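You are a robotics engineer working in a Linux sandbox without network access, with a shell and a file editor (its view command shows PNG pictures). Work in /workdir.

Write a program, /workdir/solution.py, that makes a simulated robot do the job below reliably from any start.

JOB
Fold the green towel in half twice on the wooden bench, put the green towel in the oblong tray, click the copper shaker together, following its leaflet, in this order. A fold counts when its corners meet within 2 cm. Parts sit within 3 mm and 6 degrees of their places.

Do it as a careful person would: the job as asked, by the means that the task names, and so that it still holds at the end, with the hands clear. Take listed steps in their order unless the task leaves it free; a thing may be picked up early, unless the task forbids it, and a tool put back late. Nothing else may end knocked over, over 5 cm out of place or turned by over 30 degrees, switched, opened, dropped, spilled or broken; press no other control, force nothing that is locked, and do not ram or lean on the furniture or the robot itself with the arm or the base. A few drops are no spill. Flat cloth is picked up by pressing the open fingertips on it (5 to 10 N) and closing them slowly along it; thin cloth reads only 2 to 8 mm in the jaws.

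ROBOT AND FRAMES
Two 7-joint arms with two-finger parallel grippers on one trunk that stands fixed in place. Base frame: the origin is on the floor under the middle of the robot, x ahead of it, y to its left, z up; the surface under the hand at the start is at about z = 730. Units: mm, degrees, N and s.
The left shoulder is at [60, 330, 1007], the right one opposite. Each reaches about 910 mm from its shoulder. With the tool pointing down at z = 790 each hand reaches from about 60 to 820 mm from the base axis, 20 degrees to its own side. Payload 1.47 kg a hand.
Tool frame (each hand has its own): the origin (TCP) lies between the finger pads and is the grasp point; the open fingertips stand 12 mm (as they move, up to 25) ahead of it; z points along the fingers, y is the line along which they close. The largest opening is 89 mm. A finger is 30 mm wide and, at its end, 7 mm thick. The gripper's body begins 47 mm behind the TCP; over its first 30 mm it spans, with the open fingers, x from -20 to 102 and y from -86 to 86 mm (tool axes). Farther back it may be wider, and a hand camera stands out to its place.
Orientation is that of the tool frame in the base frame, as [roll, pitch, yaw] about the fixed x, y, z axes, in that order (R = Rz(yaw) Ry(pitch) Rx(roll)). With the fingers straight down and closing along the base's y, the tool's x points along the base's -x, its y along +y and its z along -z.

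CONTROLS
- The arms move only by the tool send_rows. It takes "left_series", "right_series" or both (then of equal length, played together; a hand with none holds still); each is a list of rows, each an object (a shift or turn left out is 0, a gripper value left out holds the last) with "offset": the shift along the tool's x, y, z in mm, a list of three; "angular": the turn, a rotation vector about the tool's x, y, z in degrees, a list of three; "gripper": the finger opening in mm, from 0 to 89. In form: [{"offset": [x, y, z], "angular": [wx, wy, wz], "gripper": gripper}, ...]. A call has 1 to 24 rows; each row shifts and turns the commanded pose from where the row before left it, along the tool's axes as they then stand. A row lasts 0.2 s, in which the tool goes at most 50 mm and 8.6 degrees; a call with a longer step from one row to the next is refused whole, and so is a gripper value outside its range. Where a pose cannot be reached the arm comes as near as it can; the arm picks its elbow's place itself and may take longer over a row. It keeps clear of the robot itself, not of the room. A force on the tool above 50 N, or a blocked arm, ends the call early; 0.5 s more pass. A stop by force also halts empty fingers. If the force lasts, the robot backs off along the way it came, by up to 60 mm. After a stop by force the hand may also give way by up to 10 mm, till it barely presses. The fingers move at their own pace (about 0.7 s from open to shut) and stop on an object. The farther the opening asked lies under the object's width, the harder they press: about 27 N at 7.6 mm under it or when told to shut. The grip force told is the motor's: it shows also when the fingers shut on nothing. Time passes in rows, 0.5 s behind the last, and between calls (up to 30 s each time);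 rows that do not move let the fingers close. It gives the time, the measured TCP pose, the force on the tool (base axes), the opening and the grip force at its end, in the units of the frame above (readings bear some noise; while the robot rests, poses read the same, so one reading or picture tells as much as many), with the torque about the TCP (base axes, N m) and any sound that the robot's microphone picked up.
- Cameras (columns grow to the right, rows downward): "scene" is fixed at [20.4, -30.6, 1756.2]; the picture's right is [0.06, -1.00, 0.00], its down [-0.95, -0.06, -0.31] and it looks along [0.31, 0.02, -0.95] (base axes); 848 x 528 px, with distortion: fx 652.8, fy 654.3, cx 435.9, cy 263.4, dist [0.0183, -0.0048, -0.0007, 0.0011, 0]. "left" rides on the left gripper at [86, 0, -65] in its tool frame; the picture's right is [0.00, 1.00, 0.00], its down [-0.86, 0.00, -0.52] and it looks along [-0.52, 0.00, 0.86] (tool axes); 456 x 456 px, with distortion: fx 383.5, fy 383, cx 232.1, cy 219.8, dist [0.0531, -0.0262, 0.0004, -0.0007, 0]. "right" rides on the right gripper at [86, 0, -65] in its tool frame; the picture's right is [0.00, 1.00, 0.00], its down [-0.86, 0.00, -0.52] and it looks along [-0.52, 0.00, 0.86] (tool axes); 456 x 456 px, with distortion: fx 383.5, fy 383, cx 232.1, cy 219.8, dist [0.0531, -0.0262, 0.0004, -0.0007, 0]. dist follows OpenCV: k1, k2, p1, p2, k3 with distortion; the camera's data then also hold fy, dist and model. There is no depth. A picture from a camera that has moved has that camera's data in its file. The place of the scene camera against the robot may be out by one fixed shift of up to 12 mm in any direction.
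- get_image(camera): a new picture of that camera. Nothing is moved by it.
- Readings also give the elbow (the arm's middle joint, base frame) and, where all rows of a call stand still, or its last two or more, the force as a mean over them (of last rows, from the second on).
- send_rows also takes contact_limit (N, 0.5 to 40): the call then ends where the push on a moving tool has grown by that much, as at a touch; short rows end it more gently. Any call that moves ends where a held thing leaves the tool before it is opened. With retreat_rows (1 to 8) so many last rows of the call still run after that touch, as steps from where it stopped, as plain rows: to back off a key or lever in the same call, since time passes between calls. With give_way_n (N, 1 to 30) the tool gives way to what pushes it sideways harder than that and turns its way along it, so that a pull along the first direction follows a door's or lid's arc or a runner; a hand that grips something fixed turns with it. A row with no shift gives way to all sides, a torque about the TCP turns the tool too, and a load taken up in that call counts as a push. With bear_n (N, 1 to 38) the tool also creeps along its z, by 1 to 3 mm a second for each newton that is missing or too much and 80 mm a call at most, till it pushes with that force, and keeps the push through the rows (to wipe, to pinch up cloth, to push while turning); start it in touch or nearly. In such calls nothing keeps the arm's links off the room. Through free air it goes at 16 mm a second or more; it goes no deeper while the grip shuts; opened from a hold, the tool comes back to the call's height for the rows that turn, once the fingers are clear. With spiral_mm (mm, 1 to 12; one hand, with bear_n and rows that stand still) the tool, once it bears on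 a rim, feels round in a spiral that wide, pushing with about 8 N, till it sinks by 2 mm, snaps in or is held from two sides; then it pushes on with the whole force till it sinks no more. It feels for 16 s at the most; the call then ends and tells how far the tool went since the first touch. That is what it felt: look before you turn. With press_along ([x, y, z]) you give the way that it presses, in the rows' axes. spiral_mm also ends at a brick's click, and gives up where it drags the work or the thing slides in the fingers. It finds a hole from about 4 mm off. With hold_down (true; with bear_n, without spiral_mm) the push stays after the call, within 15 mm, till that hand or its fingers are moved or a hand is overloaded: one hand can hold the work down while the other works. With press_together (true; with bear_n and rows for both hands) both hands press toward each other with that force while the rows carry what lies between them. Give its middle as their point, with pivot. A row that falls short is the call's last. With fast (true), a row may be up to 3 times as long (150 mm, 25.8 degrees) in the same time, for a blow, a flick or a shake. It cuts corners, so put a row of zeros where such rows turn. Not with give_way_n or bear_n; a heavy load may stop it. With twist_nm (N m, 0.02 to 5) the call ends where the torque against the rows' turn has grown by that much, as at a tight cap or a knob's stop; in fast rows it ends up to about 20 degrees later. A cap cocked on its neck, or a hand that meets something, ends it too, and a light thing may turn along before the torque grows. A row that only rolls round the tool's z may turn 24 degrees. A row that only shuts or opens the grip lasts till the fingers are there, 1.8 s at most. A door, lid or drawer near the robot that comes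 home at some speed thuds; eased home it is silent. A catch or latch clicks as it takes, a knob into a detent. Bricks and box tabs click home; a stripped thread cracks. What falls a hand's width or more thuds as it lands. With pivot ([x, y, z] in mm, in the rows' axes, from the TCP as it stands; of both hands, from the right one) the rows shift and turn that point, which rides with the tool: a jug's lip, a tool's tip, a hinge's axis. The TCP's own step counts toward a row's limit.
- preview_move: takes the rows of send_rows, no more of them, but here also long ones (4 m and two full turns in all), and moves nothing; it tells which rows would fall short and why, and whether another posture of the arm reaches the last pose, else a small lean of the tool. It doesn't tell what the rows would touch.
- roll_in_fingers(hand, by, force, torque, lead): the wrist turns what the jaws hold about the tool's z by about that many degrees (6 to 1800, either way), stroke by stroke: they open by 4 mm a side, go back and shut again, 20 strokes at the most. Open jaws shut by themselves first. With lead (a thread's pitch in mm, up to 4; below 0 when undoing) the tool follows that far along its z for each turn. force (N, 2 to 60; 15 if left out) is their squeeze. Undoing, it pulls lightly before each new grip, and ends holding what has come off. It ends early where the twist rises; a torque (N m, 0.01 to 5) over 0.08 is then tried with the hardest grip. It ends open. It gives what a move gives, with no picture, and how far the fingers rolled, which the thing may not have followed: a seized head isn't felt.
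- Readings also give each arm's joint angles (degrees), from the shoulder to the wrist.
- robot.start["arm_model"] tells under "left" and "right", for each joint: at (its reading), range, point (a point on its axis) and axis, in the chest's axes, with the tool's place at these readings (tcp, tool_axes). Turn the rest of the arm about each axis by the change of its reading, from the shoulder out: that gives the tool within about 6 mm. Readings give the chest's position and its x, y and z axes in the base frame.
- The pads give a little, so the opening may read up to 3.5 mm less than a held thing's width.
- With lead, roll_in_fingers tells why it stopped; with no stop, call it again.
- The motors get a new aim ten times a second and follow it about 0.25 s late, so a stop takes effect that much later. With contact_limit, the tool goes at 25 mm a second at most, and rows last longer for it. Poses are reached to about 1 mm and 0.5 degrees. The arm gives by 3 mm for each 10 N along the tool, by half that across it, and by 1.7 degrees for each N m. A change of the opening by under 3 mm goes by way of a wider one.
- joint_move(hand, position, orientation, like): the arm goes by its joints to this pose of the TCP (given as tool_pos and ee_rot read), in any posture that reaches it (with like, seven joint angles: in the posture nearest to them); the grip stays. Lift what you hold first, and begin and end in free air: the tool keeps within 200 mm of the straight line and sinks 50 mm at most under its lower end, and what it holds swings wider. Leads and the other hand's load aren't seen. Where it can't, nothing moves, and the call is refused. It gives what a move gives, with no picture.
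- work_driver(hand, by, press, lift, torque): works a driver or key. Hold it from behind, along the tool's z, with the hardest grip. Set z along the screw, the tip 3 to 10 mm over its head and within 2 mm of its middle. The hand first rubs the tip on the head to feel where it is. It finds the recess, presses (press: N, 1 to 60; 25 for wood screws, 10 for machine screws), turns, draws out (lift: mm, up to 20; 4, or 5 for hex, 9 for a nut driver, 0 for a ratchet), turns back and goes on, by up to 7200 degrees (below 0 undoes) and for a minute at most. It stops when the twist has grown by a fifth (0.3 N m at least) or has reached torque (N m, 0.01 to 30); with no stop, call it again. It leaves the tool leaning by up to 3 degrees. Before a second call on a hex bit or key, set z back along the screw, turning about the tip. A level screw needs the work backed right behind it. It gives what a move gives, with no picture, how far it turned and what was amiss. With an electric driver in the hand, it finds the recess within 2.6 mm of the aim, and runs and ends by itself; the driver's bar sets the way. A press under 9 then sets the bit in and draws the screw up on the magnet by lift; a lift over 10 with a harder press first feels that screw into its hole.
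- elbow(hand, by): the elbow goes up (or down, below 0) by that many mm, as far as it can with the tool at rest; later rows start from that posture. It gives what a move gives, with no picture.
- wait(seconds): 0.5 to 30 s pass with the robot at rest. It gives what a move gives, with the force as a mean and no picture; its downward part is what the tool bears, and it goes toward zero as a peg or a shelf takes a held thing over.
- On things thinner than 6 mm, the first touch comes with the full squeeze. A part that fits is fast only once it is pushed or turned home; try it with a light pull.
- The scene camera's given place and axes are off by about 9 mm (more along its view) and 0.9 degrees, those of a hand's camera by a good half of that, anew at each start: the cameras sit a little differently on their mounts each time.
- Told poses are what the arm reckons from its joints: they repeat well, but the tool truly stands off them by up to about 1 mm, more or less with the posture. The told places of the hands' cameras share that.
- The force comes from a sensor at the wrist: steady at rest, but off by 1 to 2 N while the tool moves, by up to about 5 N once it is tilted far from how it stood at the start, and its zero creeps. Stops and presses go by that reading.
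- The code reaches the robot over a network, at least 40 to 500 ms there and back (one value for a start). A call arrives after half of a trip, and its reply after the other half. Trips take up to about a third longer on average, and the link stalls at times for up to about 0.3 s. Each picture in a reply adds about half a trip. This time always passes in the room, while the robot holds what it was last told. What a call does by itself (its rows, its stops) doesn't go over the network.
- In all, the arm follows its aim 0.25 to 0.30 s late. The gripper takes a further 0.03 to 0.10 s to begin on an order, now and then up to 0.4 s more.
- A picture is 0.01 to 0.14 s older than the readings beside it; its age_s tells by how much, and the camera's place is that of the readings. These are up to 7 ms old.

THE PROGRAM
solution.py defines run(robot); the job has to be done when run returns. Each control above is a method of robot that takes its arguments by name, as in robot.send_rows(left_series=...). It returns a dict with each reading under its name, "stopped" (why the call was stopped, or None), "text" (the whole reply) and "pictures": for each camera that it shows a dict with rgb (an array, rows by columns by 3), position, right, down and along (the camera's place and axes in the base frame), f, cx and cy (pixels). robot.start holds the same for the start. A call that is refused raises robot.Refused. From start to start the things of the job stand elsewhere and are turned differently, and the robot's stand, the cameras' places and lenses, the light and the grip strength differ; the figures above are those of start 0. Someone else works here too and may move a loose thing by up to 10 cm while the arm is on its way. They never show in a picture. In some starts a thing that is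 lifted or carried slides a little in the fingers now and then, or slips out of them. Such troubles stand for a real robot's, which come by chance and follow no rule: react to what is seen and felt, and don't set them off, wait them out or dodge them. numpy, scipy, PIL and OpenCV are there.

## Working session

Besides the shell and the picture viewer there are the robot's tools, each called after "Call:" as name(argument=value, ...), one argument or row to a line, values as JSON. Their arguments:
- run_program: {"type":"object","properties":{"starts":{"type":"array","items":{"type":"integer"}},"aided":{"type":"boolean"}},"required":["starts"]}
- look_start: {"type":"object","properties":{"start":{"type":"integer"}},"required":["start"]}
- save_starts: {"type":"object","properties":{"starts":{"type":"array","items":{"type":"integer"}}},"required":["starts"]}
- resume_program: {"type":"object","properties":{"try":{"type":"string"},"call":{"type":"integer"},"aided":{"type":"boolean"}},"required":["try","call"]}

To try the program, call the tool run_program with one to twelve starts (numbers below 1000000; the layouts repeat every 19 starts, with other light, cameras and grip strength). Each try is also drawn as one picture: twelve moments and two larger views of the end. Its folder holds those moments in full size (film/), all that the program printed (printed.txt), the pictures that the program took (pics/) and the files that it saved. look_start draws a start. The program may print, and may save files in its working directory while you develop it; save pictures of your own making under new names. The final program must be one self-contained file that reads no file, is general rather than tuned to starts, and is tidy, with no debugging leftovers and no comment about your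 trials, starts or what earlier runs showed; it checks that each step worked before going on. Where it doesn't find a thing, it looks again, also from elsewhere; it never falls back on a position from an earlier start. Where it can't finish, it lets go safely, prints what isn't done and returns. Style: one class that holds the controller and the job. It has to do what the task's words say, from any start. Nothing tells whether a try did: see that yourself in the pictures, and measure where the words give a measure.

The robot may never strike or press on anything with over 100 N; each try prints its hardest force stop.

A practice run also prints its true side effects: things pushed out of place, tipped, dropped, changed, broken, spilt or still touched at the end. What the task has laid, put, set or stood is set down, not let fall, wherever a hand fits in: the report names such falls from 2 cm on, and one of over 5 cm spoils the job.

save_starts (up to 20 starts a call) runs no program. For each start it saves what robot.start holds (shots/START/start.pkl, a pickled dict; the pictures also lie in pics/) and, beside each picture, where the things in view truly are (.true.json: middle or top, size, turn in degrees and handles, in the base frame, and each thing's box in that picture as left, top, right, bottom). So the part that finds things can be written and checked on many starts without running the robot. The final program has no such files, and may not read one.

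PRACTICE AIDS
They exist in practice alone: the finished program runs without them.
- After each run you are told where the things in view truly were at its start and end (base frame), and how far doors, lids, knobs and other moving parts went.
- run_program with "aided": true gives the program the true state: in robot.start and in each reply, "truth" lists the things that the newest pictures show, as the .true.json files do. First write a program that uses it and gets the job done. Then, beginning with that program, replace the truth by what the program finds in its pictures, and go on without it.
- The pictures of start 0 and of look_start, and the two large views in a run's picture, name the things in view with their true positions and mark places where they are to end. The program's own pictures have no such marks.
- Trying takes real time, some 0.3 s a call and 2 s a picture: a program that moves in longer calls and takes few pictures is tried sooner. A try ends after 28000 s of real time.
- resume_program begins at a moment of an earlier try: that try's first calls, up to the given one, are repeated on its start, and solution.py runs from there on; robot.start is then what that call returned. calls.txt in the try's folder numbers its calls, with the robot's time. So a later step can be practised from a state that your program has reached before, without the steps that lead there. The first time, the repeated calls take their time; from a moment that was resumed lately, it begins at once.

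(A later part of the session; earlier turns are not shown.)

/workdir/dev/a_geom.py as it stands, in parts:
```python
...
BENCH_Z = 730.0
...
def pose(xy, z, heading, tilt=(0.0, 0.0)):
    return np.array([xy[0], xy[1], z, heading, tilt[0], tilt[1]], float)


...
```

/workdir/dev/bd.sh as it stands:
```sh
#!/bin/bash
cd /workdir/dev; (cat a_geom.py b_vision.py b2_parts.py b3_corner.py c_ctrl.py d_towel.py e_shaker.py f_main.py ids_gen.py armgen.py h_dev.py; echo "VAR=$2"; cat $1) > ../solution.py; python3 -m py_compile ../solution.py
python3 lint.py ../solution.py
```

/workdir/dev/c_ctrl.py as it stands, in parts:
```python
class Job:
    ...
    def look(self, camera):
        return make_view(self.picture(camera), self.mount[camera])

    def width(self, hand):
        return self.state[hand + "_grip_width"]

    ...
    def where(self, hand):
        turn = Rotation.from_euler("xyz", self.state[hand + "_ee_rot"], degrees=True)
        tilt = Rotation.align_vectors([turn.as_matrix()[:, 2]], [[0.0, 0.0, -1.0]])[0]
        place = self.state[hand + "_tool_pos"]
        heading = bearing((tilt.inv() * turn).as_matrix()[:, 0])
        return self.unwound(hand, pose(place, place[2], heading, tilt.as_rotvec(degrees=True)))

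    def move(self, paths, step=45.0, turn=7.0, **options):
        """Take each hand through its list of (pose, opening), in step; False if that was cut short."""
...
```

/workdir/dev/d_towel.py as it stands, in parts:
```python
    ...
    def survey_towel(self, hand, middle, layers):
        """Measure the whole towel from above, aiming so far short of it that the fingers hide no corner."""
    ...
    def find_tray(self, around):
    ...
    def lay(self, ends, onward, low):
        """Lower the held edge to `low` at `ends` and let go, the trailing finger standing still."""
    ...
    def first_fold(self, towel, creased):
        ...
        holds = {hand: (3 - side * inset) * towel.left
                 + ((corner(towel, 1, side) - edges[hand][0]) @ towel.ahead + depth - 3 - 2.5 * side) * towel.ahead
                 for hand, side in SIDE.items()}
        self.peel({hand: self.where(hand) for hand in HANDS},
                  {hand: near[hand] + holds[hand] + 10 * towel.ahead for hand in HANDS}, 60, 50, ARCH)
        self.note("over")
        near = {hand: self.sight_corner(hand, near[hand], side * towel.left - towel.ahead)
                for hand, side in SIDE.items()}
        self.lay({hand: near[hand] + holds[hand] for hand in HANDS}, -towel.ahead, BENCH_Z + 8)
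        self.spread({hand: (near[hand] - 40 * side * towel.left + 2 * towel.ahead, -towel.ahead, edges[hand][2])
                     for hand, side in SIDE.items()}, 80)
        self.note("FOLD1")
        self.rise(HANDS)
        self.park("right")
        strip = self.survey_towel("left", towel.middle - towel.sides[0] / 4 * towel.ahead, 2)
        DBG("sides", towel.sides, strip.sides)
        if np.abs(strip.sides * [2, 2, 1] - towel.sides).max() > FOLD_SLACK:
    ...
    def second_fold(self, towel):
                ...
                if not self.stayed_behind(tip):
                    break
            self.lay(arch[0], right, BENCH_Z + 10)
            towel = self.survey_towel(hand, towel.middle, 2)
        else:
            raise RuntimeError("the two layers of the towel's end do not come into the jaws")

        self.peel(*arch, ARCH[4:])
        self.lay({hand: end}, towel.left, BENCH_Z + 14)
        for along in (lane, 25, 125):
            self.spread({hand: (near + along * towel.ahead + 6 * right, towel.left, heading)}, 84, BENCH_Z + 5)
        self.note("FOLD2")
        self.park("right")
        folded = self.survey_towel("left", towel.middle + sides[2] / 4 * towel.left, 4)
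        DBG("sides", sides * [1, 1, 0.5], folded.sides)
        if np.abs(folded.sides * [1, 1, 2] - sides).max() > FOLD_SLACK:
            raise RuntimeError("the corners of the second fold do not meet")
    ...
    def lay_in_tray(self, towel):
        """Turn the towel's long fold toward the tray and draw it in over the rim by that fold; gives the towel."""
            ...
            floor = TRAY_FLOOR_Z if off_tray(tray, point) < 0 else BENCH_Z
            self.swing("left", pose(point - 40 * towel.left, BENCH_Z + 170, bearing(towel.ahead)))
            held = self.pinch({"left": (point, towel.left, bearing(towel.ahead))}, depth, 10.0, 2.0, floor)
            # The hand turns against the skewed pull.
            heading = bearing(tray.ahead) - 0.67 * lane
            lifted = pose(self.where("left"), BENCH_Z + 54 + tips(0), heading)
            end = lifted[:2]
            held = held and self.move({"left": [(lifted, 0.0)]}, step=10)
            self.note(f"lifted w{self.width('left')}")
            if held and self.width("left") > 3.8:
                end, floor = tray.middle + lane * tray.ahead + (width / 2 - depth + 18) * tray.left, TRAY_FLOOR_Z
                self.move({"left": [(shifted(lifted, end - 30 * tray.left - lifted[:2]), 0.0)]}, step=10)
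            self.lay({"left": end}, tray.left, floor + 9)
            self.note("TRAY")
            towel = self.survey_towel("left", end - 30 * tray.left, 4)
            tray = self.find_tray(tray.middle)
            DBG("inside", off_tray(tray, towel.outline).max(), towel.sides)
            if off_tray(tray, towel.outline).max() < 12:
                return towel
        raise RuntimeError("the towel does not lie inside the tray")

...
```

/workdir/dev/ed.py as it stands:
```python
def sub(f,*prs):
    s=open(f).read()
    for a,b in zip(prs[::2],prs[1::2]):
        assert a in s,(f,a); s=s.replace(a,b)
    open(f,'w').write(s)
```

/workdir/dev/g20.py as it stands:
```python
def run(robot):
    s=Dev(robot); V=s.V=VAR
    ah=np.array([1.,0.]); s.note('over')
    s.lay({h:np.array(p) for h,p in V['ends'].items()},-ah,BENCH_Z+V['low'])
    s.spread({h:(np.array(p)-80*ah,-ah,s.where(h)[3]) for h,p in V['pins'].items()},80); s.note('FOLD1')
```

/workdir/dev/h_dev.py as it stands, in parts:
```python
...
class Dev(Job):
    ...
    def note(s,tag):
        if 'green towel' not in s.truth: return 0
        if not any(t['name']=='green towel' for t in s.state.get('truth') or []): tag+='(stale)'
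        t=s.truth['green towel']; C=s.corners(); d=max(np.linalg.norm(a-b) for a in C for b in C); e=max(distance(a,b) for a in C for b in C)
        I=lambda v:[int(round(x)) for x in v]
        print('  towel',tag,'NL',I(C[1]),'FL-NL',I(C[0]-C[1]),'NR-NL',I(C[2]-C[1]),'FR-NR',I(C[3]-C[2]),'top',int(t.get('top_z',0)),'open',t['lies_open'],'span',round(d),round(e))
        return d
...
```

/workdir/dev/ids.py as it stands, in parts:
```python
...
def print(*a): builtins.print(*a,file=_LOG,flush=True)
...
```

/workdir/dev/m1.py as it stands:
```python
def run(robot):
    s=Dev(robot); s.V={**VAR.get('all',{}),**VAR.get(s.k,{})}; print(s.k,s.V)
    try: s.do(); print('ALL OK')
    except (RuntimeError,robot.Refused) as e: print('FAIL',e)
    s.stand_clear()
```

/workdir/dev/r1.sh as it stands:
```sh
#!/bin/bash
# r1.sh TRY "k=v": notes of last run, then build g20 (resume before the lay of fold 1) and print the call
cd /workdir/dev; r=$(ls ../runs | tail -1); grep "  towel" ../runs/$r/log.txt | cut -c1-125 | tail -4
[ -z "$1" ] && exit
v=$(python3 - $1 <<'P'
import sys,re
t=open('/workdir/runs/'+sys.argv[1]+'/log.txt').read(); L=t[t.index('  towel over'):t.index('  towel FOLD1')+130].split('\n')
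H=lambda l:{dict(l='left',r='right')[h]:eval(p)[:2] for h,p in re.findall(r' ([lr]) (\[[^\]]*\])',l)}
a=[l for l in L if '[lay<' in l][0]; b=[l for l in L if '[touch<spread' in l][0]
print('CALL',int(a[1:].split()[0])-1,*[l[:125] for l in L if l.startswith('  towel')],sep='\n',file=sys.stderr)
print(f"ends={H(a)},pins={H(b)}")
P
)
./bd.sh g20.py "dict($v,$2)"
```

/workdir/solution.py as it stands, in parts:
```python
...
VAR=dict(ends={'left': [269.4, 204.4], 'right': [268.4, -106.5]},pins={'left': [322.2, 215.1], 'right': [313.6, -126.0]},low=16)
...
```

```bash
cd /workdir/dev; for r in 091 092 093; do grep -m1 "lay<" ../runs/${r}_*/log.txt | grep -o " [lr] \[[^]]*\]" | tr -d '\n'; echo; done; grep -h "  towel \(down\|opened\|FOLD2\|lifted\|TRAY\)" ../runs/090_start6[0-5]/log.txt | grep -v "NR-NL \[-\?[0-9]*, -4[0-9][0-9]" | cut -c9-100
```

```text
 l [348.3, 280.5, 770.3] r [362.3, -84.5, 770.0]
 l [272.7, 202.0, 770.3] r [278.3, -107.3, 769.6]
 l [269.6, 204.4, 770.5] r [267.9, -106.4, 770.0]
lifted NL [436, 159, 731] FL-NL [-2, 2, 8] NR-NL [6, -333, 64] FR-NR [-8, 2, 13] top 828 ope
down NL [437, 163, 731] FL-NL [-3, 2, 2] NR-NL [7, -53, 14] FR-NR [-6, 1, 14] top 775 open 0
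opened NL [437, 163, 731] FL-NL [-3, 2, 2] NR-NL [0, -6, 19] FR-NR [-5, 11, -11] top 757 ope
FOLD2 NL [440, 161, 731] FL-NL [-3, 3, 2] NR-NL [-2, -1, 10] FR-NR [-5, 6, -6] top 757 open 
lifted w6.8 NL [543, -67, 731] FL-NL [-2, -3, 2] NR-NL [2, -6, 5] FR-NR [-6, -3, -1] top 818
down NL [551, 216, 735] FL-NL [-4, -1, 2] NR-NL [2, 0, 10] FR-NR [-6, -4, -7] top 786 open 0
opened NL [551, 218, 735] FL-NL [-4, -1, 2] NR-NL [5, 1, 9] FR-NR [-9, -6, -6] top 793 open 
TRAY NL [551, 218, 735] FL-NL [-4, -1, 2] NR-NL [5, 1, 9] FR-NR [-9, -6, -6] top 793 open 0.
lifted NL [292, 248, 731] FL-NL [-10, -1, 4] NR-NL [4, -336, 58] FR-NR [1, -1, 6] top 809 op
down NL [293, 252, 731] FL-NL [-9, -1, 0] NR-NL [-6, -57, 10] FR-NR [2, -2, 7] top 759 open 
opened NL [293, 252, 731] FL-NL [-9, -1, 1] NR-NL [-15, -7, 18] FR-NR [-1, 10, -13] top 755 
FOLD2 NL [295, 249, 731] FL-NL [-9, -1, 1] NR-NL [-16, -4, 11] FR-NR [-1, 7, -8] top 751 ope
lifted w6.8 NL [307, 36, 731] FL-NL [1, -9, 0] NR-NL [6, -18, 5] FR-NR [-8, 1, -3] top 819 o
down NL [335, 313, 735] FL-NL [-1, -1, 2] NR-NL [9, -9, 7] FR-NR [-9, -1, -3] top 783 open 0
opened NL [335, 314, 735] FL-NL [-1, -2, 2] NR-NL [9, -5, 8] FR-NR [-10, -3, -4] top 773 ope
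TRAY NL [335, 314, 735] FL-NL [-1, -2, 2] NR-NL [9, -5, 8] FR-NR [-10, -3, -4] top 773 open 
lifted NL [332, 249, 731] FL-NL [-2, 6, 7] NR-NL [27, -334, 57] FR-NR [-6, 24, 36] top 824 o
down NL [333, 254, 731] FL-NL [-2, 6, 2] NR-NL [12, -51, 11] FR-NR [-4, 10, 30] top 774 open
opened NL [333, 254, 731] FL-NL [-2, 6, 2] NR-NL [4, -3, 20] FR-NR [-7, 11, -17] top 758 ope
FOLD2 NL [337, 250, 731] FL-NL [-3, 5, 2] NR-NL [1, 2, 11] FR-NR [-6, 6, -8] top 747 open 0.
lifted w4.8 NL [403, 21, 731] FL-NL [-6, -3, 2] NR-NL [-4, 8, 6] FR-NR [-3, -14, -3] top 809
down NL [426, 298, 735] FL-NL [-8, 0, 1] NR-NL [-7, 13, 8] FR-NR [-3, -15, -5] top 774 open 
opened NL [426, 298, 735] FL-NL [-9, 0, 2] NR-NL [-7, 13, 9] FR-NR [-3, -15, -6] top 767 ope
TRAY NL [426, 298, 735] FL-NL [-9, 0, 2] NR-NL [-7, 13, 9] FR-NR [-3, -15, -6] top 767 open 
lifted NL [242, 255, 731] FL-NL [-5, 3, 6] NR-NL [6, -339, 56] FR-NR [-14, -8, 12] top 828 o
down NL [244, 260, 731] FL-NL [-4, 3, 6] NR-NL [15, -62, 14] FR-NR [-14, -2, 18] top 780 ope
opened NL [244, 260, 731] FL-NL [-5, 3, 2] NR-NL [0, -12, 24] FR-NR [-15, 12, -18] top 760 o
FOLD2 NL [248, 260, 731] FL-NL [-5, 4, 2] NR-NL [-6, -3, 7] FR-NR [-10, 5, -5] top 749 open 
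lifted w4.0 NL [286, 28, 731] FL-NL [-4, -5, 2] NR-NL [6, 3, 6] FR-NR [-5, -17, -3] top 820 
down NL [298, 300, 735] FL-NL [-4, -3, 1] NR-NL [6, 11, 7] FR-NR [-2, -17, -3] top 783 open 
opened NL [302, 304, 735] FL-NL [-4, -2, 2] NR-NL [6, 12, 8] FR-NR [-2, -18, -4] top 775 ope
TRAY NL [302, 304, 735] FL-NL [-4, -2, 2] NR-NL [6, 12, 8] FR-NR [-2, -18, -4] top 775 open 
lifted NL [394, 334, 731] FL-NL [-6, 3, 9] NR-NL [-24, -332, 64] FR-NR [-5, -2, 14] top 825 
down NL [395, 337, 731] FL-NL [-6, 4, 3] NR-NL [-3, -48, 17] FR-NR [-4, -1, 13] top 775 open
opened NL [395, 337, 731] FL-NL [-6, 4, 2] NR-NL [-6, 1, 15] FR-NR [-5, 9, -12] top 753 open
FOLD2 NL [396, 333, 731] FL-NL [-6, 4, 2] NR-NL [-8, 4, 8] FR-NR [-4, 6, -5] top 748 open 0.
lifted w10.4 NL [377, 116, 731] FL-NL [-3, -7, 1] NR-NL [2, -14, 4] FR-NR [-7, -4, -1] top 8
down NL [384, 394, 735] FL-NL [-5, 1, 2] NR-NL [6, -6, 7] FR-NR [-10, -3, -4] top 796 open 0
opened NL [385, 400, 735] FL-NL [-6, 0, 2] NR-NL [5, -3, 8] FR-NR [-10, -6, -5] top 768 open
TRAY NL [385, 400, 735] FL-NL [-6, 0, 2] NR-NL [5, -3, 8] FR-NR [-10, -6, -5] top 768 open 0
lifted NL [432, 141, 731] FL-NL [-6, -1, 7] NR-NL [13, -340, 66] FR-NR [-3, -2, 9] top 812 o
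down NL [433, 142, 731] FL-NL [-7, 0, 6] NR-NL [17, -55, 11] FR-NR [-10, -4, 8] top 761 open
opened NL [433, 142, 731] FL-NL [-7, 0, 1] NR-NL [1, -8, 28] FR-NR [-8, 24, -25] top 760 ope
FOLD2 NL [437, 138, 731] FL-NL [-7, 0, 1] NR-NL [-3, 10, 9] FR-NR [-5, 6, -8] top 759 open 0
lifted w10.8 NL [503, -74, 731] FL-NL [2, -7, 1] NR-NL [-6, -10, 3] FR-NR [-8, 0, -3] top 81
down NL [505, 210, 735] FL-NL [-2, 0, 2] NR-NL [-8, -3, 8] FR-NR [-9, -1, -6] top 781 open 0
opened NL [505, 214, 735] FL-NL [-3, 3, 1] NR-NL [-9, 6, 6] FR-NR [-9, -6, -6] top 772 open 
TRAY NL [505, 214, 735] FL-NL [-3, 3, 1] NR-NL [-9, 6, 6] FR-NR [-9, -6, -6] top 772 open 0.
```

```bash
cd /workdir/dev; python3 - <<'E'
from ed import sub
sub('d_towel.py',
"-towel.ahead, BENCH_Z + 8)","-towel.ahead, BENCH_Z + 16)",
"towel.left, BENCH_Z + 14)","towel.left, BENCH_Z + 22)",
"tray.left, floor + 9)","tray.left, floor + 17)",
"""            self.note(f"lifted w{self.width('left')}")
""","""            self.note(f"lifted w{self.width('left')}"); self.look("left")
""")
E
cat > g21.py <<'E'
def run(robot):
    s=Dev(robot); V=s.V=VAR; s.mount.update({h:np.array(m) for h,m in V['M'].items()}); s.look('left'); s.look('scene'); s.note('lifted')
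    here=s.where('left'); s.move({'left':[(pose(here,here[2],here[3]-19),0.0)]},step=10)
    s.lay({'left':here[:2]},np.array([0,1.]),BENCH_Z+17)
    t=s.survey_towel('left',here[:2],4); s.find_tray(t.middle+[0,290])
    try: s.lay_in_tray(t); print('ALL OK')
    except RuntimeError as e: print('FAIL',e)
E
./bd.sh m1.py "{'all':dict(shaker=0)}"; python3 mock.py 13 035 | tail -3
```

```text
mock calls 138
```

Call:
run_program(
  starts=[72,73,74,75,76,77,78,79,82,83,86,88],
  aided=true,
)

```text
start 72: the program ran to its end; ended at 219 s after 114 calls; force stops 0; side effects: none; picture: runs/094_start72/film.png
truly, at the start (base frame, mm): green towel middle [585.0, 38.0, 731.0], its own corners [[743.0, 253.0, 731.0], [443.0, 256.0, 731.0], [434.0, -167.0, 731.0], [734.0, -170.0, 732.0]], 100% lying open; wooden bench top [649.0, -251.0, 730.0], turned 90.0 degrees; tray top [575.0, 367.0, 734.0], turned -90.0 degrees; shaker boot middle [668.0, -314.0, 739.0], turned 39.0 degrees; shaker tin middle [548.0, -342.0, 774.0], turned -168.0 degrees; strainer middle [408.0, -224.0, 737.0], turned 83.0 degrees; shaker dome middle [670.0, -219.0, 751.0], turned 97.0 degrees; shaker cap middle [475.0, -356.0, 739.0], turned -156.0 degrees; blue box inner wall middle [528.0, -451.0, 731.0], turned to 0.0 degrees (shut 90.0, open 0.0); blue box wall top middle [528.0, -478.0, 731.0], turned to -0.0 degrees (shut 90.0, open 0.0); blue box right front ear middle [413.0, -504.0, 731.0], turned to -0.0 degrees (shut 90.0, open 0.0); blue box front wall middle [528.0, -505.0, 731.0], turned to -0.0 degrees (shut 90.0, open 0.0); oblong tray middle [575.0, 367.0, 740.0], turned -90.0 degrees; brandy middle [712.0, -429.0, 739.0], turned -90.0 degrees
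truly, at the end (base frame, mm): green towel middle [572.0, 367.0, 744.0], its own corners [[482.0, 300.0, 736.0], [485.0, 300.0, 735.0], [488.0, 300.0, 742.0], [480.0, 297.0, 738.0]], 21% lying open; wooden bench top [649.0, -251.0, 730.0], turned 90.0 degrees; tray top [575.0, 367.0, 734.0], turned -90.0 degrees; shaker boot middle [668.0, -314.0, 739.0], turned 39.0 degrees; shaker tin middle [548.0, -342.0, 774.0], turned -168.0 degrees; shaker dome middle [670.0, -219.0, 751.0], turned 97.0 degrees; ring handle middle [505.0, 580.0, 760.0], turned 90.0 degrees; blue box inner wall middle [528.0, -451.0, 731.0], turned to 0.0 degrees (shut 90.0, open 0.0); cover ring middle [505.0, 655.0, 736.0], turned 90.0 degrees; blue box middle [528.0, -616.0, 731.0], turned -180.0 degrees; green shot cup middle [590.0, 580.0, 758.0], turned 90.0 degrees; oblong tray middle [575.0, 367.0, 740.0], turned -90.0 degrees
truly, parts that move: blue box inner wall turns from 90 (shut) to 0 (open) degrees: 0 at the start, 0 to 0 on the way, 0 at the end; blue box wall top turns from 90 (shut) to 0 (open) degrees: -0 at the start, -0 to -0 on the way, -0 at the end; blue box right front ear turns from 90 (shut) to 0 (open) degrees: -0 at the start, -0 to -0 on the way, -0 at the end; blue box front wall turns from 90 (shut) to 0 (open) degrees: -0 at the start, -0 to -0 on the way, -0 at the end; blue box right side turns from 90 (shut) to 0 (open) degrees: 0 at the start, 0 to 0 on the way, 0 at the end; blue box right back ear turns from 90 (shut) to 0 (open) degrees: 0 at the start, 0 to 0 on the way, 0 at the end; blue box left front ear turns from 90 (shut) to 0 (open) degrees: -0 at the start, -0 to -0 on the way, -0 at the end; blue box left side turns from 90 (shut) to 0 (open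) degrees: 0 at the start, 0 to 0 on the way, 0 at the end

start 73: the program ran to its end; ended at 218 s after 112 calls; force stops 0; side effects: none; picture: runs/094_start73/film.png
truly, at the start (base frame, mm): green towel middle [505.0, 129.0, 731.0], its own corners [[662.0, 344.0, 731.0], [362.0, 347.0, 731.0], [354.0, -76.0, 731.0], [654.0, -79.0, 732.0]], 100% lying open; wooden bench top [599.0, -151.0, 730.0], turned 90.0 degrees; shaker boot middle [472.0, -175.0, 739.0], turned 39.0 degrees; shaker tin middle [456.0, -278.0, 774.0], turned 164.0 degrees; strainer middle [360.0, -131.0, 737.0], turned -27.0 degrees; shaker dome middle [626.0, -163.0, 751.0], turned 150.0 degrees; shaker cap middle [634.0, -247.0, 739.0], turned -128.0 degrees; brandy middle [662.0, -329.0, 739.0], turned -90.0 degrees; blue box inner wall middle [478.0, -351.0, 731.0], turned to 0.0 degrees (shut 90.0, open 0.0); blue box wall top middle [478.0, -378.0, 731.0], turned to -0.0 degrees (shut 90.0, open 0.0); blue box left front ear middle [594.0, -404.0, 731.0], turned to -0.0 degrees (shut 90.0, open 0.0); blue box front wall middle [478.0, -405.0, 731.0], turned to -0.0 degrees (shut 90.0, open 0.0); curacao middle [662.0, -434.0, 739.0], turned -90.0 degrees; blue box right front ear middle [363.0, -404.0, 731.0], turned to -0.0 degrees (shut 90.0, open 0.0); blue box left side middle [594.0, -516.0, 731.0], turned to 0.0 degrees (shut 90.0, open 0.0); blue box middle [478.0, -516.0, 731.0], turned -180.0 degrees
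truly, at the end (base frame, mm): green towel middle [550.0, 455.0, 745.0], its own corners [[452.0, 394.0, 737.0], [452.0, 395.0, 735.0], [460.0, 390.0, 743.0], [452.0, 389.0, 738.0]], 22% lying open; wooden bench top [599.0, -151.0, 730.0], turned 90.0 degrees; tray top [550.0, 451.0, 734.0], turned -90.0 degrees; shaker boot middle [472.0, -175.0, 739.0], turned 39.0 degrees; shaker tin middle [456.0, -278.0, 774.0], turned 164.0 degrees; strainer middle [360.0, -131.0, 737.0], turned -27.0 degrees; shaker dome middle [626.0, -163.0, 751.0], turned 150.0 degrees; shaker cap middle [634.0, -247.0, 739.0], turned -128.0 degrees; blue box right side middle [363.0, -516.0, 731.0], turned to 0.0 degrees (shut 90.0, open 0.0); blue box right front ear middle [363.0, -404.0, 731.0], turned to -0.0 degrees (shut 90.0, open 0.0); blue box right back ear middle [363.0, -626.0, 731.0], turned to 0.0 degrees (shut 90.0, open 0.0); blue box middle [478.0, -516.0, 731.0], turned -180.0 degrees; blue box front wall middle [478.0, -405.0, 731.0], turned to -0.0 degrees (shut 90.0, open 0.0); blue box wall top middle [478.0, -378.0, 731.0], turned to -0.0 degrees (shut 90.0, open 0.0); blue box inner wall middle [478.0, -351.0, 731.0], turned to 0.0 degrees (shut 90.0, open 0.0); ring handle middle [455.0, 680.0, 760.0], turned 90.0 degrees
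truly, parts that move: blue box inner wall turns from 90 (shut) to 0 (open) degrees: 0 at the start, 0 to 0 on the way, 0 at the end; blue box wall top turns from 90 (shut) to 0 (open) degrees: -0 at the start, -0 to -0 on the way, -0 at the end; blue box left front ear turns from 90 (shut) to 0 (open) degrees: -0 at the start, -0 to -0 on the way, -0 at the end; blue box front wall turns from 90 (shut) to 0 (open) degrees: -0 at the start, -0 to -0 on the way, -0 at the end; blue box right front ear turns from 90 (shut) to 0 (open) degrees: -0 at the start, -0 to -0 on the way, -0 at the end; blue box left side turns from 90 (shut) to 0 (open) degrees: 0 at the start, 0 to 0 on the way, 0 at the end; blue box right side turns from 90 (shut) to 0 (open) degrees: 0 at the start, 0 to 0 on the way, 0 at the end; blue box right back ear turns from 90 (shut) to 0 (open) degrees: 0 at the start, 0 to 0 on the way, 0 at the end

start 74: the program ran to its end; ended at 227 s after 116 calls; force stops 0; side effects: none; picture: runs/094_start74/film.png
truly, at the start (base frame, mm): green towel middle [568.0, -44.0, 731.0], its own corners [[721.0, 174.0, 731.0], [421.0, 170.0, 731.0], [422.0, -252.0, 731.0], [722.0, -248.0, 732.0]], 100% lying open; wooden bench top [699.0, -301.0, 730.0], turned 90.0 degrees; tray top [625.0, 329.0, 734.0], turned -89.0 degrees; shaker boot middle [447.0, -424.0, 739.0], turned -21.0 degrees; shaker tin middle [736.0, -310.0, 774.0], turned 73.0 degrees; strainer middle [454.0, -289.0, 737.0], turned -71.0 degrees; shaker dome middle [568.0, -296.0, 751.0], turned -158.0 degrees; shaker cap middle [533.0, -380.0, 739.0], turned 162.0 degrees; blue box right front ear middle [463.0, -554.0, 731.0], turned to -0.0 degrees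 (shut 90.0, open 0.0); blue box inner wall middle [578.0, -501.0, 731.0], turned to 0.0 degrees (shut 90.0, open 0.0); blue box wall top middle [578.0, -528.0, 731.0], turned to -0.0 degrees (shut 90.0, open 0.0); blue box front wall middle [578.0, -555.0, 731.0], turned to -0.0 degrees (shut 90.0, open 0.0); blue box right side middle [463.0, -666.0, 731.0], turned to 0.0 degrees (shut 90.0, open 0.0)
truly, at the end (base frame, mm): green towel middle [622.0, 334.0, 744.0], its own corners [[532.0, 263.0, 737.0], [534.0, 269.0, 735.0], [537.0, 266.0, 742.0], [529.0, 262.0, 738.0]], 21% lying open; wooden bench top [699.0, -301.0, 730.0], turned 90.0 degrees; tray top [625.0, 329.0, 734.0], turned -89.0 degrees; shaker boot middle [447.0, -424.0, 739.0], turned -21.0 degrees; shaker tin middle [736.0, -310.0, 774.0], turned 73.0 degrees; strainer middle [454.0, -289.0, 737.0], turned -71.0 degrees; shaker dome middle [568.0, -296.0, 751.0], turned -158.0 degrees; shaker cap middle [533.0, -380.0, 739.0], turned 162.0 degrees; blue box right front ear middle [463.0, -554.0, 731.0], turned to -0.0 degrees (shut 90.0, open 0.0); ring handle middle [555.0, 530.0, 760.0], turned 90.0 degrees; blue box right side middle [463.0, -666.0, 731.0], turned to 0.0 degrees (shut 90.0, open 0.0); blue box inner wall middle [578.0, -501.0, 731.0], turned to 0.0 degrees (shut 90.0, open 0.0); blue box wall top middle [578.0, -528.0, 731.0], turned to -0.0 degrees (shut 90.0, open 0.0); cover ring middle [555.0, 605.0, 736.0], turned 90.0 degrees; blue box front wall middle [578.0, -555.0, 731.0], turned to -0.0 degrees (shut 90.0, open 0.0)
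truly, parts that move: blue box right front ear turns from 90 (shut) to 0 (open) degrees: -0 at the start, -0 to -0 on the way, -0 at the end; blue box inner wall turns from 90 (shut) to 0 (open) degrees: 0 at the start, 0 to 0 on the way, 0 at the end; blue box wall top turns from 90 (shut) to 0 (open) degrees: -0 at the start, -0 to -0 on the way, -0 at the end; blue box front wall turns from 90 (shut) to 0 (open) degrees: -0 at the start, -0 to -0 on the way, -0 at the end; blue box right side turns from 90 (shut) to 0 (open) degrees: 0 at the start, 0 to 0 on the way, 0 at the end; blue box left front ear turns from 90 (shut) to 0 (open) degrees: -0 at the start, -0 to -0 on the way, -0 at the end

start 75: the program ran to its end; ended at 200 s after 102 calls; force stops 0; side effects: none; picture: runs/094_start75/film.png
truly, at the start (base frame, mm): green towel middle [543.0, 72.0, 731.0], its own corners [[708.0, 281.0, 731.0], [409.0, 295.0, 731.0], [385.0, -127.0, 731.0], [684.0, -141.0, 732.0]], 100% lying open; wooden bench top [649.0, -201.0, 730.0], turned 90.0 degrees; tray top [513.0, 420.0, 734.0], turned -86.0 degrees; shaker boot middle [648.0, -273.0, 739.0], turned 91.0 degrees; shaker tin middle [570.0, -189.0, 774.0], turned 19.0 degrees; strainer middle [557.0, -331.0, 737.0], turned 17.0 degrees; shaker dome middle [436.0, -205.0, 751.0], turned 147.0 degrees; shaker cap middle [453.0, -335.0, 739.0], turned -124.0 degrees; blue box right front ear middle [413.0, -454.0, 731.0], turned to -0.0 degrees (shut 90.0, open 0.0); blue box inner wall middle [528.0, -401.0, 731.0], turned to 0.0 degrees (shut 90.0, open 0.0); blue box wall top middle [528.0, -428.0, 731.0], turned to -0.0 degrees (shut 90.0, open 0.0); blue box front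 wall middle [528.0, -455.0, 731.0], turned to -0.0 degrees (shut 90.0, open 0.0); oblong tray middle [513.0, 420.0, 740.0], turned -86.0 degrees
truly, at the end (base frame, mm): green towel middle [516.0, 421.0, 746.0], its own corners [[429.0, 347.0, 737.0], [433.0, 350.0, 735.0], [428.0, 348.0, 742.0], [427.0, 344.0, 739.0]], 21% lying open; wooden bench top [649.0, -201.0, 730.0], turned 90.0 degrees; tray top [513.0, 420.0, 734.0], turned -86.0 degrees; shaker boot middle [648.0, -273.0, 739.0], turned 91.0 degrees; shaker tin middle [570.0, -189.0, 774.0], turned 19.0 degrees; strainer middle [557.0, -331.0, 737.0], turned 17.0 degrees; shaker dome middle [436.0, -205.0, 751.0], turned 147.0 degrees; shaker cap middle [453.0, -335.0, 739.0], turned -124.0 degrees; blue box right front ear middle [413.0, -454.0, 731.0], turned to -0.0 degrees (shut 90.0, open 0.0); blue box right side middle [413.0, -566.0, 731.0], turned to 0.0 degrees (shut 90.0, open 0.0); oblong tray middle [513.0, 420.0, 740.0], turned -86.0 degrees; blue box front wall middle [528.0, -455.0, 731.0], turned to -0.0 degrees (shut 90.0, open 0.0); blue box wall top middle [528.0, -428.0, 731.0], turned to -0.0 degrees (shut 90.0, open 0.0); ring handle middle [505.0, 630.0, 760.0], turned 90.0 degrees; blue box right back ear middle [413.0, -676.0, 731.0], turned to 0.0 degrees (shut 90.0, open 0.0); blue box inner wall middle [528.0, -401.0, 731.0], turned to 0.0 degrees (shut 90.0, open 0.0)
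truly, parts that move: blue box right front ear turns from 90 (shut) to 0 (open) degrees: -0 at the start, -0 to -0 on the way, -0 at the end; blue box inner wall turns from 90 (shut) to 0 (open) degrees: 0 at the start, 0 to 0 on the way, 0 at the end; blue box wall top turns from 90 (shut) to 0 (open) degrees: -0 at the start, -0 to -0 on the way, -0 at the end; blue box front wall turns from 90 (shut) to 0 (open) degrees: -0 at the start, -0 to -0 on the way, -0 at the end; blue box right side turns from 90 (shut) to 0 (open) degrees: 0 at the start, 0 to 0 on the way, 0 at the end; blue box right back ear turns from 90 (shut) to 0 (open) degrees: 0 at the start, 0 to 0 on the way, 0 at the end; blue box back wall turns from 90 (shut) to 0 (open) degrees: -0 at the start, -0 to -0 on the way, -0 at the end; blue box left front ear turns from 90 (shut) to 0 (open) degrees: -0 at the start, -0 to -0 on the way, -0 at the end

start 76: the program ran to its end; ended at 204 s after 100 calls; force stops 0; side effects: none; picture: runs/094_start76/film.png
truly, at the start (base frame, mm): green towel middle [405.0, 29.0, 731.0], its own corners [[563.0, 244.0, 731.0], [262.0, 247.0, 731.0], [254.0, -176.0, 731.0], [554.0, -179.0, 732.0]], 100% lying open; wooden bench top [499.0, -251.0, 730.0], turned 90.0 degrees; tray top [375.0, 375.0, 734.0], turned -90.0 degrees; shaker boot middle [414.0, -257.0, 739.0], turned 8.0 degrees; shaker tin middle [443.0, -345.0, 774.0], turned -84.0 degrees; strainer middle [294.0, -267.0, 737.0], turned 77.0 degrees; shaker dome middle [514.0, -225.0, 751.0], turned 74.0 degrees; shaker cap middle [264.0, -369.0, 739.0], turned -141.0 degrees; blue box inner wall middle [378.0, -451.0, 731.0], turned to 0.0 degrees (shut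 90.0, open 0.0); brandy middle [562.0, -430.0, 739.0], turned -90.0 degrees; blue box wall top middle [378.0, -478.0, 731.0], turned to -0.0 degrees (shut 90.0, open 0.0); blue box left front ear middle [494.0, -504.0, 731.0], turned to -0.0 degrees (shut 90.0, open 0.0); blue box front wall middle [378.0, -505.0, 731.0], turned to -0.0 degrees (shut 90.0, open 0.0); shaker leaflet middle [702.0, -170.0, 863.0], turned -90.0 degrees; curacao middle [562.0, -535.0, 739.0], turned -90.0 degrees; blue box right front ear middle [263.0, -504.0, 731.0], turned to -0.0 degrees (shut 90.0, open 0.0)
truly, at the end (base frame, mm): green towel middle [374.0, 381.0, 745.0], its own corners [[289.0, 310.0, 736.0], [287.0, 313.0, 735.0], [290.0, 308.0, 743.0], [282.0, 307.0, 737.0]], 22% lying open; wooden bench top [499.0, -251.0, 730.0], turned 90.0 degrees; tray top [375.0, 375.0, 734.0], turned -90.0 degrees; shaker boot middle [414.0, -257.0, 739.0], turned 8.0 degrees; shaker tin middle [443.0, -345.0, 774.0], turned -84.0 degrees; strainer middle [294.0, -267.0, 737.0], turned 77.0 degrees; shaker dome middle [514.0, -225.0, 751.0], turned 74.0 degrees; shaker cap middle [264.0, -369.0, 739.0], turned -141.0 degrees; blue box right front ear middle [263.0, -504.0, 731.0], turned to -0.0 degrees (shut 90.0, open 0.0); ring handle middle [355.0, 580.0, 760.0], turned 90.0 degrees; blue box wall top middle [378.0, -478.0, 731.0], turned to -0.0 degrees (shut 90.0, open 0.0); blue box inner wall middle [378.0, -451.0, 731.0], turned to 0.0 degrees (shut 90.0, open 0.0); blue box front wall middle [378.0, -505.0, 731.0], turned to -0.0 degrees (shut 90.0, open 0.0); oblong tray middle [375.0, 375.0, 740.0], turned -90.0 degrees; green shot cup middle [440.0, 580.0, 758.0], turned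 90.0 degrees; blue box right side middle [263.0, -616.0, 731.0], turned to 0.0 degrees (shut 90.0, open 0.0)
truly, parts that move: blue box inner wall turns from 90 (shut) to 0 (open) degrees: 0 at the start, 0 to 0 on the way, 0 at the end; blue box wall top turns from 90 (shut) to 0 (open) degrees: -0 at the start, -0 to -0 on the way, -0 at the end; blue box left front ear turns from 90 (shut) to 0 (open) degrees: -0 at the start, -0 to -0 on the way, -0 at the end; blue box front wall turns from 90 (shut) to 0 (open) degrees: -0 at the start, -0 to -0 on the way, -0 at the end; blue box right front ear turns from 90 (shut) to 0 (open) degrees: -0 at the start, -0 to -0 on the way, -0 at the end; blue box right side turns from 90 (shut) to 0 (open) degrees: 0 at the start, 0 to 0 on the way, 0 at the end; blue box left side turns from 90 (shut) to 0 (open) degrees: 0 at the start, 0 to 0 on the way, 0 at the end

start 77: the program ran to its end; ended at 253 s after 112 calls; force stops 0; side effects: none; picture: runs/094_start77/film.png
truly, at the start (base frame, mm): green towel middle [537.0, 39.0, 731.0], its own corners [[690.0, 255.0, 731.0], [390.0, 253.0, 731.0], [390.0, -170.0, 731.0], [690.0, -166.0, 732.0]], 100% lying open; wooden bench top [649.0, -251.0, 730.0], turned 90.0 degrees; tray top [541.0, 354.0, 734.0], turned -89.0 degrees; shaker boot middle [499.0, -354.0, 739.0], turned -81.0 degrees; shaker tin middle [654.0, -279.0, 774.0], turned 81.0 degrees; strainer middle [495.0, -266.0, 737.0], turned -4.0 degrees; shaker dome middle [405.0, -267.0, 751.0], turned -80.0 degrees; shaker cap middle [381.0, -362.0, 739.0], turned -176.0 degrees; blue box inner wall middle [528.0, -451.0, 731.0], turned to 0.0 degrees (shut 90.0,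 open 0.0); blue box right front ear middle [413.0, -504.0, 731.0], turned to -0.0 degrees (shut 90.0, open 0.0); blue box wall top middle [528.0, -478.0, 731.0], turned to -0.0 degrees (shut 90.0, open 0.0); blue box front wall middle [528.0, -505.0, 731.0], turned to -0.0 degrees (shut 90.0, open 0.0); blue box left front ear middle [644.0, -504.0, 731.0], turned to -0.0 degrees (shut 90.0, open 0.0); blue box right side middle [413.0, -616.0, 731.0], turned to 0.0 degrees (shut 90.0, open 0.0); brandy middle [712.0, -429.0, 739.0], turned -90.0 degrees; blue box middle [528.0, -616.0, 731.0], turned -180.0 degrees
truly, at the end (base frame, mm): green towel middle [540.0, 364.0, 744.0], its own corners [[450.0, 288.0, 737.0], [452.0, 287.0, 735.0], [462.0, 284.0, 744.0], [454.0, 283.0, 738.0]], 23% lying open; wooden bench top [649.0, -251.0, 730.0], turned 90.0 degrees; tray top [541.0, 354.0, 734.0], turned -89.0 degrees; shaker boot middle [499.0, -354.0, 739.0], turned -81.0 degrees; shaker tin middle [654.0, -279.0, 774.0], turned 81.0 degrees; strainer middle [495.0, -266.0, 737.0], turned -4.0 degrees; shaker dome middle [405.0, -267.0, 751.0], turned -80.0 degrees; shaker cap middle [381.0, -362.0, 739.0], turned -176.0 degrees; blue box right front ear middle [413.0, -504.0, 731.0], turned to -0.0 degrees (shut 90.0, open 0.0); blue box right side middle [413.0, -616.0, 731.0], turned to 0.0 degrees (shut 90.0, open 0.0); ring handle middle [505.0, 580.0, 760.0], turned 90.0 degrees; blue box wall top middle [528.0, -478.0, 731.0], turned to -0.0 degrees (shut 90.0, open 0.0); blue box inner wall middle [528.0, -451.0, 731.0], turned to 0.0 degrees (shut 90.0, open 0.0); blue box front wall middle [528.0, -505.0, 731.0], turned to -0.0 degrees (shut 90.0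, open 0.0); oblong tray middle [541.0, 354.0, 740.0], turned -89.0 degrees; blue box middle [528.0, -616.0, 731.0], turned -180.0 degrees
truly, parts that move: blue box inner wall turns from 90 (shut) to 0 (open) degrees: 0 at the start, 0 to 0 on the way, 0 at the end; blue box right front ear turns from 90 (shut) to 0 (open) degrees: -0 at the start, -0 to -0 on the way, -0 at the end; blue box wall top turns from 90 (shut) to 0 (open) degrees: -0 at the start, -0 to -0 on the way, -0 at the end; blue box front wall turns from 90 (shut) to 0 (open) degrees: -0 at the start, -0 to -0 on the way, -0 at the end; blue box left front ear turns from 90 (shut) to 0 (open) degrees: -0 at the start, -0 to -0 on the way, -0 at the end; blue box right side turns from 90 (shut) to 0 (open) degrees: 0 at the start, 0 to 0 on the way, 0 at the end; blue box right back ear turns from 90 (shut) to 0 (open) degrees: 0 at the start, 0 to 0 on the way, 0 at the end

start 78: the program ran to its end; ended at 236 s after 122 calls; force stops 0; side effects: none; picture: runs/094_start78/film.png
truly, at the start (base frame, mm): green towel middle [505.0, 29.0, 731.0], its own corners [[663.0, 244.0, 731.0], [362.0, 247.0, 731.0], [354.0, -176.0, 731.0], [654.0, -179.0, 732.0]], 100% lying open; wooden bench top [599.0, -251.0, 730.0], turned 90.0 degrees; shaker boot middle [463.0, -249.0, 739.0], turned -140.0 degrees; shaker tin middle [456.0, -364.0, 774.0], turned 99.0 degrees; strainer middle [349.0, -268.0, 737.0], turned 23.0 degrees; shaker dome middle [591.0, -318.0, 751.0], turned -44.0 degrees; shaker cap middle [616.0, -224.0, 739.0], turned 118.0 degrees; blue box inner wall middle [478.0, -451.0, 731.0], turned to 0.0 degrees (shut 90.0, open 0.0); shaker leaflet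 middle [781.0, -152.0, 863.0], turned -90.0 degrees; blue box wall top middle [478.0, -478.0, 731.0], turned to -0.0 degrees (shut 90.0, open 0.0); oblong tray middle [499.0, 364.0, 740.0], turned -93.0 degrees; blue box right front ear middle [363.0, -504.0, 731.0], turned to -0.0 degrees (shut 90.0, open 0.0); blue box front wall middle [478.0, -505.0, 731.0], turned to -0.0 degrees (shut 90.0, open 0.0)
truly, at the end (base frame, mm): green towel middle [500.0, 366.0, 745.0], its own corners [[420.0, 311.0, 736.0], [424.0, 314.0, 735.0], [417.0, 289.0, 737.0], [409.0, 288.0, 735.0]], 23% lying open; wooden bench top [599.0, -251.0, 730.0], turned 90.0 degrees; tray top [499.0, 364.0, 734.0], turned -93.0 degrees; shaker boot middle [463.0, -249.0, 739.0], turned -140.0 degrees; shaker tin middle [456.0, -364.0, 774.0], turned 99.0 degrees; strainer middle [349.0, -268.0, 737.0], turned 23.0 degrees; shaker dome middle [591.0, -318.0, 751.0], turned -44.0 degrees; shaker cap middle [616.0, -224.0, 739.0], turned 118.0 degrees; blue box right front ear middle [363.0, -504.0, 731.0], turned to -0.0 degrees (shut 90.0, open 0.0); ring handle middle [455.0, 580.0, 760.0], turned 90.0 degrees; blue box right side middle [363.0, -616.0, 731.0], turned to 0.0 degrees (shut 90.0, open 0.0); blue box wall top middle [478.0, -478.0, 731.0], turned to -0.0 degrees (shut 90.0, open 0.0); blue box inner wall middle [478.0, -451.0, 731.0], turned to 0.0 degrees (shut 90.0, open 0.0); blue box front wall middle [478.0, -505.0, 731.0], turned to -0.0 degrees (shut 90.0, open 0.0); oblong tray middle [499.0, 364.0, 740.0], turned -93.0 degrees; blue box middle [478.0, -616.0, 731.0], turned -180.0 degrees
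truly, parts that move: blue box inner wall turns from 90 (shut) to 0 (open) degrees: 0 at the start, 0 to 0 on the way, 0 at the end; blue box wall top turns from 90 (shut) to 0 (open) degrees: -0 at the start, -0 to -0 on the way, -0 at the end; blue box right front ear turns from 90 (shut) to 0 (open) degrees: -0 at the start, -0 to -0 on the way, -0 at the end; blue box front wall turns from 90 (shut) to 0 (open) degrees: -0 at the start, -0 to -0 on the way, -0 at the end; blue box right side turns from 90 (shut) to 0 (open) degrees: 0 at the start, 0 to 0 on the way, 0 at the end; blue box right back ear turns from 90 (shut) to 0 (open) degrees: 0 at the start, 0 to 0 on the way, 0 at the end; blue box left front ear turns from 90 (shut) to 0 (open) degrees: -0 at the start, -0 to -0 on the way, -0 at the end

start 79: the program ran to its end; ended at 233 s after 116 calls; force stops 0; side effects: none; picture: runs/094_start79/film.png
truly, at the start (base frame, mm): green towel middle [616.0, -54.0, 731.0], its own corners [[773.0, 161.0, 731.0], [473.0, 163.0, 731.0], [466.0, -259.0, 731.0], [765.0, -261.0, 732.0]], 100% lying open; wooden bench top [699.0, -351.0, 730.0], turned 90.0 degrees; shaker boot middle [609.0, -368.0, 739.0], turned -37.0 degrees; shaker tin middle [680.0, -458.0, 774.0], turned 104.0 degrees; strainer middle [471.0, -418.0, 737.0], turned 136.0 degrees; shaker dome middle [703.0, -371.0, 751.0], turned 80.0 degrees; shaker cap middle [550.0, -462.0, 739.0], turned 114.0 degrees; blue box right front ear middle [463.0, -604.0, 731.0], turned to -0.0 degrees (shut 90.0, open 0.0); blue box inner wall middle [578.0, -551.0, 731.0], turned to 0.0 degrees (shut 90.0, open 0.0); blue box wall top middle [578.0, -578.0, 731.0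], turned to -0.0 degrees (shut 90.0, open 0.0); blue box front wall middle [578.0, -605.0, 731.0], turned to -0.0 degrees (shut 90.0, open 0.0); blue box right side middle [463.0, -716.0, 731.0], turned to 0.0 degrees (shut 90.0, open 0.0); oblong tray middle [644.0, 276.0, 740.0], turned -91.0 degrees; blue box middle [578.0, -716.0, 731.0], turned -180.0 degrees; blue box left front ear middle [694.0, -604.0, 731.0], turned to -0.0 degrees (shut 90.0, open 0.0)
truly, at the end (base frame, mm): green towel middle [643.0, 289.0, 746.0], its own corners [[559.0, 218.0, 737.0], [559.0, 220.0, 735.0], [558.0, 213.0, 742.0], [545.0, 213.0, 738.0]], 23% lying open; wooden bench top [699.0, -351.0, 730.0], turned 90.0 degrees; tray top [644.0, 276.0, 734.0], turned -91.0 degrees; shaker boot middle [609.0, -368.0, 739.0], turned -37.0 degrees; shaker tin middle [680.0, -458.0, 774.0], turned 104.0 degrees; strainer middle [471.0, -418.0, 737.0], turned 136.0 degrees; shaker dome middle [703.0, -371.0, 751.0], turned 80.0 degrees; shaker cap middle [550.0, -462.0, 739.0], turned 114.0 degrees; blue box right front ear middle [463.0, -604.0, 731.0], turned to -0.0 degrees (shut 90.0, open 0.0); ring handle middle [555.0, 480.0, 760.0], turned 90.0 degrees; cover ring middle [555.0, 555.0, 736.0], turned 90.0 degrees; foot collar middle [555.0, 630.0, 745.0], turned 90.0 degrees; blue box inner wall middle [578.0, -551.0, 731.0], turned to 0.0 degrees (shut 90.0, open 0.0); blue box right side middle [463.0, -716.0, 731.0], turned to 0.0 degrees (shut 90.0, open 0.0); blue box wall top middle [578.0, -578.0, 731.0], turned to -0.0 degrees (shut 90.0, open 0.0); blue box front wall middle [578.0, -605.0, 731.0], turned to -0.0 degrees (shut 90.0, open 0.0)
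truly, parts that move: blue box right front ear turns from 90 (shut) to 0 (open) degrees: -0 at the start, -0 to -0 on the way, -0 at the end; blue box inner wall turns from 90 (shut) to 0 (open) degrees: 0 at the start, 0 to 0 on the way, 0 at the end; blue box wall top turns from 90 (shut) to 0 (open) degrees: -0 at the start, -0 to -0 on the way, -0 at the end; blue box front wall turns from 90 (shut) to 0 (open) degrees: -0 at the start, -0 to -0 on the way, -0 at the end; blue box right side turns from 90 (shut) to 0 (open) degrees: 0 at the start, 0 to 0 on the way, 0 at the end; blue box left front ear turns from 90 (shut) to 0 (open) degrees: -0 at the start, -0 to -0 on the way, -0 at the end

start 82: the program ran to its end; ended at 221 s after 113 calls; force stops 0; side effects: none; picture: runs/094_start82/film.png
truly, at the start (base frame, mm): green towel middle [421.0, 38.0, 731.0], its own corners [[579.0, 252.0, 731.0], [279.0, 256.0, 731.0], [270.0, -167.0, 731.0], [569.0, -170.0, 732.0]], 100% lying open; wooden bench top [499.0, -251.0, 730.0], turned 90.0 degrees; shaker boot middle [387.0, -353.0, 739.0], turned 180.0 degrees; shaker tin middle [287.0, -370.0, 774.0], turned 55.0 degrees; strainer middle [227.0, -257.0, 737.0], turned 58.0 degrees; shaker dome middle [480.0, -324.0, 751.0], turned -130.0 degrees; shaker cap middle [328.0, -254.0, 739.0], turned 73.0 degrees; shaker leaflet middle [678.0, -150.0, 863.0], turned -91.0 degrees; blue box inner wall middle [378.0, -451.0, 731.0], turned to 0.0 degrees (shut 90.0, open 0.0); blue box wall top middle [378.0, -478.0, 731.0], turned to -0.0 degrees (shut 90.0, open 0.0); blue box front wall middle [378.0, -505.0, 731.0], turned to -0.0 degrees (shut 90.0, open 0.0); blue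 box right front ear middle [263.0, -504.0, 731.0], turned to -0.0 degrees (shut 90.0, open 0.0); blue box left front ear middle [494.0, -504.0, 731.0], turned to -0.0 degrees (shut 90.0, open 0.0); brandy middle [562.0, -430.0, 739.0], turned -90.0 degrees; curacao middle [562.0, -535.0, 739.0], turned -90.0 degrees; blue box middle [378.0, -616.0, 731.0], turned -180.0 degrees
truly, at the end (base frame, mm): green towel middle [389.0, 383.0, 745.0], its own corners [[303.0, 313.0, 736.0], [305.0, 318.0, 735.0], [306.0, 311.0, 743.0], [301.0, 309.0, 738.0]], 23% lying open; wooden bench top [499.0, -251.0, 730.0], turned 90.0 degrees; tray top [390.0, 373.0, 734.0], turned -92.0 degrees; shaker boot middle [387.0, -353.0, 739.0], turned 180.0 degrees; shaker tin middle [287.0, -370.0, 774.0], turned 55.0 degrees; strainer middle [227.0, -257.0, 737.0], turned 58.0 degrees; shaker dome middle [480.0, -324.0, 751.0], turned -130.0 degrees; shaker cap middle [328.0, -254.0, 739.0], turned 73.0 degrees; ring handle middle [355.0, 580.0, 760.0], turned 90.0 degrees; blue box right front ear middle [263.0, -504.0, 731.0], turned to -0.0 degrees (shut 90.0, open 0.0); blue box wall top middle [378.0, -478.0, 731.0], turned to -0.0 degrees (shut 90.0, open 0.0); blue box inner wall middle [378.0, -451.0, 731.0], turned to 0.0 degrees (shut 90.0, open 0.0); blue box front wall middle [378.0, -505.0, 731.0], turned to -0.0 degrees (shut 90.0, open 0.0); oblong tray middle [390.0, 373.0, 740.0], turned -92.0 degrees; green shot cup middle [440.0, 580.0, 758.0], turned 90.0 degrees; blue box right side middle [263.0, -616.0, 731.0], turned to 0.0 degrees (shut 90.0, open 0.0)
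truly, parts that move: blue box inner wall turns from 90 (shut) to 0 (open) degrees: 0 at the start, 0 to 0 on the way, 0 at the end; blue box wall top turns from 90 (shut) to 0 (open) degrees: -0 at the start, -0 to -0 on the way, -0 at the end; blue box front wall turns from 90 (shut) to 0 (open) degrees: -0 at the start, -0 to -0 on the way, -0 at the end; blue box right front ear turns from 90 (shut) to 0 (open) degrees: -0 at the start, -0 to -0 on the way, -0 at the end; blue box left front ear turns from 90 (shut) to 0 (open) degrees: -0 at the start, -0 to -0 on the way, -0 at the end; blue box right side turns from 90 (shut) to 0 (open) degrees: 0 at the start, 0 to 0 on the way, 0 at the end; blue box left side turns from 90 (shut) to 0 (open) degrees: 0 at the start, 0 to 0 on the way, 0 at the end

start 83: the program ran to its end; ended at 243 s after 111 calls; force stops 0; side effects: none; picture: runs/094_start83/film.png
truly, at the start (base frame, mm): green towel middle [520.0, 128.0, 731.0], its own corners [[692.0, 332.0, 731.0], [393.0, 355.0, 731.0], [356.0, -66.0, 731.0], [654.0, -89.0, 732.0]], 100% lying open; wooden bench top [599.0, -151.0, 730.0], turned 90.0 degrees; shaker boot middle [495.0, -143.0, 739.0], turned -98.0 degrees; shaker tin middle [571.0, -295.0, 774.0], turned -179.0 degrees; strainer middle [394.0, -156.0, 737.0], turned -144.0 degrees; shaker dome middle [632.0, -202.0, 751.0], turned 68.0 degrees; shaker cap middle [486.0, -279.0, 739.0], turned -117.0 degrees; blue box inner wall middle [478.0, -351.0, 731.0], turned to 0.0 degrees (shut 90.0, open 0.0); blue box wall top middle [478.0, -378.0, 731.0], turned to -0.0 degrees (shut 90.0, open 0.0); brandy middle [662.0, -329.0, 739.0], turned -90.0 degrees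; blue box front wall middle [478.0, -405.0, 731.0], turned to -0.0 degrees (shut 90.0, open 0.0); blue box left front ear middle [594.0, -404.0, 731.0], turned to -0.0 degrees (shut 90.0, open 0.0); curacao middle [662.0, -434.0, 739.0], turned -90.0 degrees; blue box right front ear middle [363.0, -404.0, 731.0], turned to -0.0 degrees (shut 90.0, open 0.0); blue box middle [478.0, -516.0, 731.0], turned -180.0 degrees; blue box left side middle [594.0, -516.0, 731.0], turned to 0.0 degrees (shut 90.0, open 0.0)
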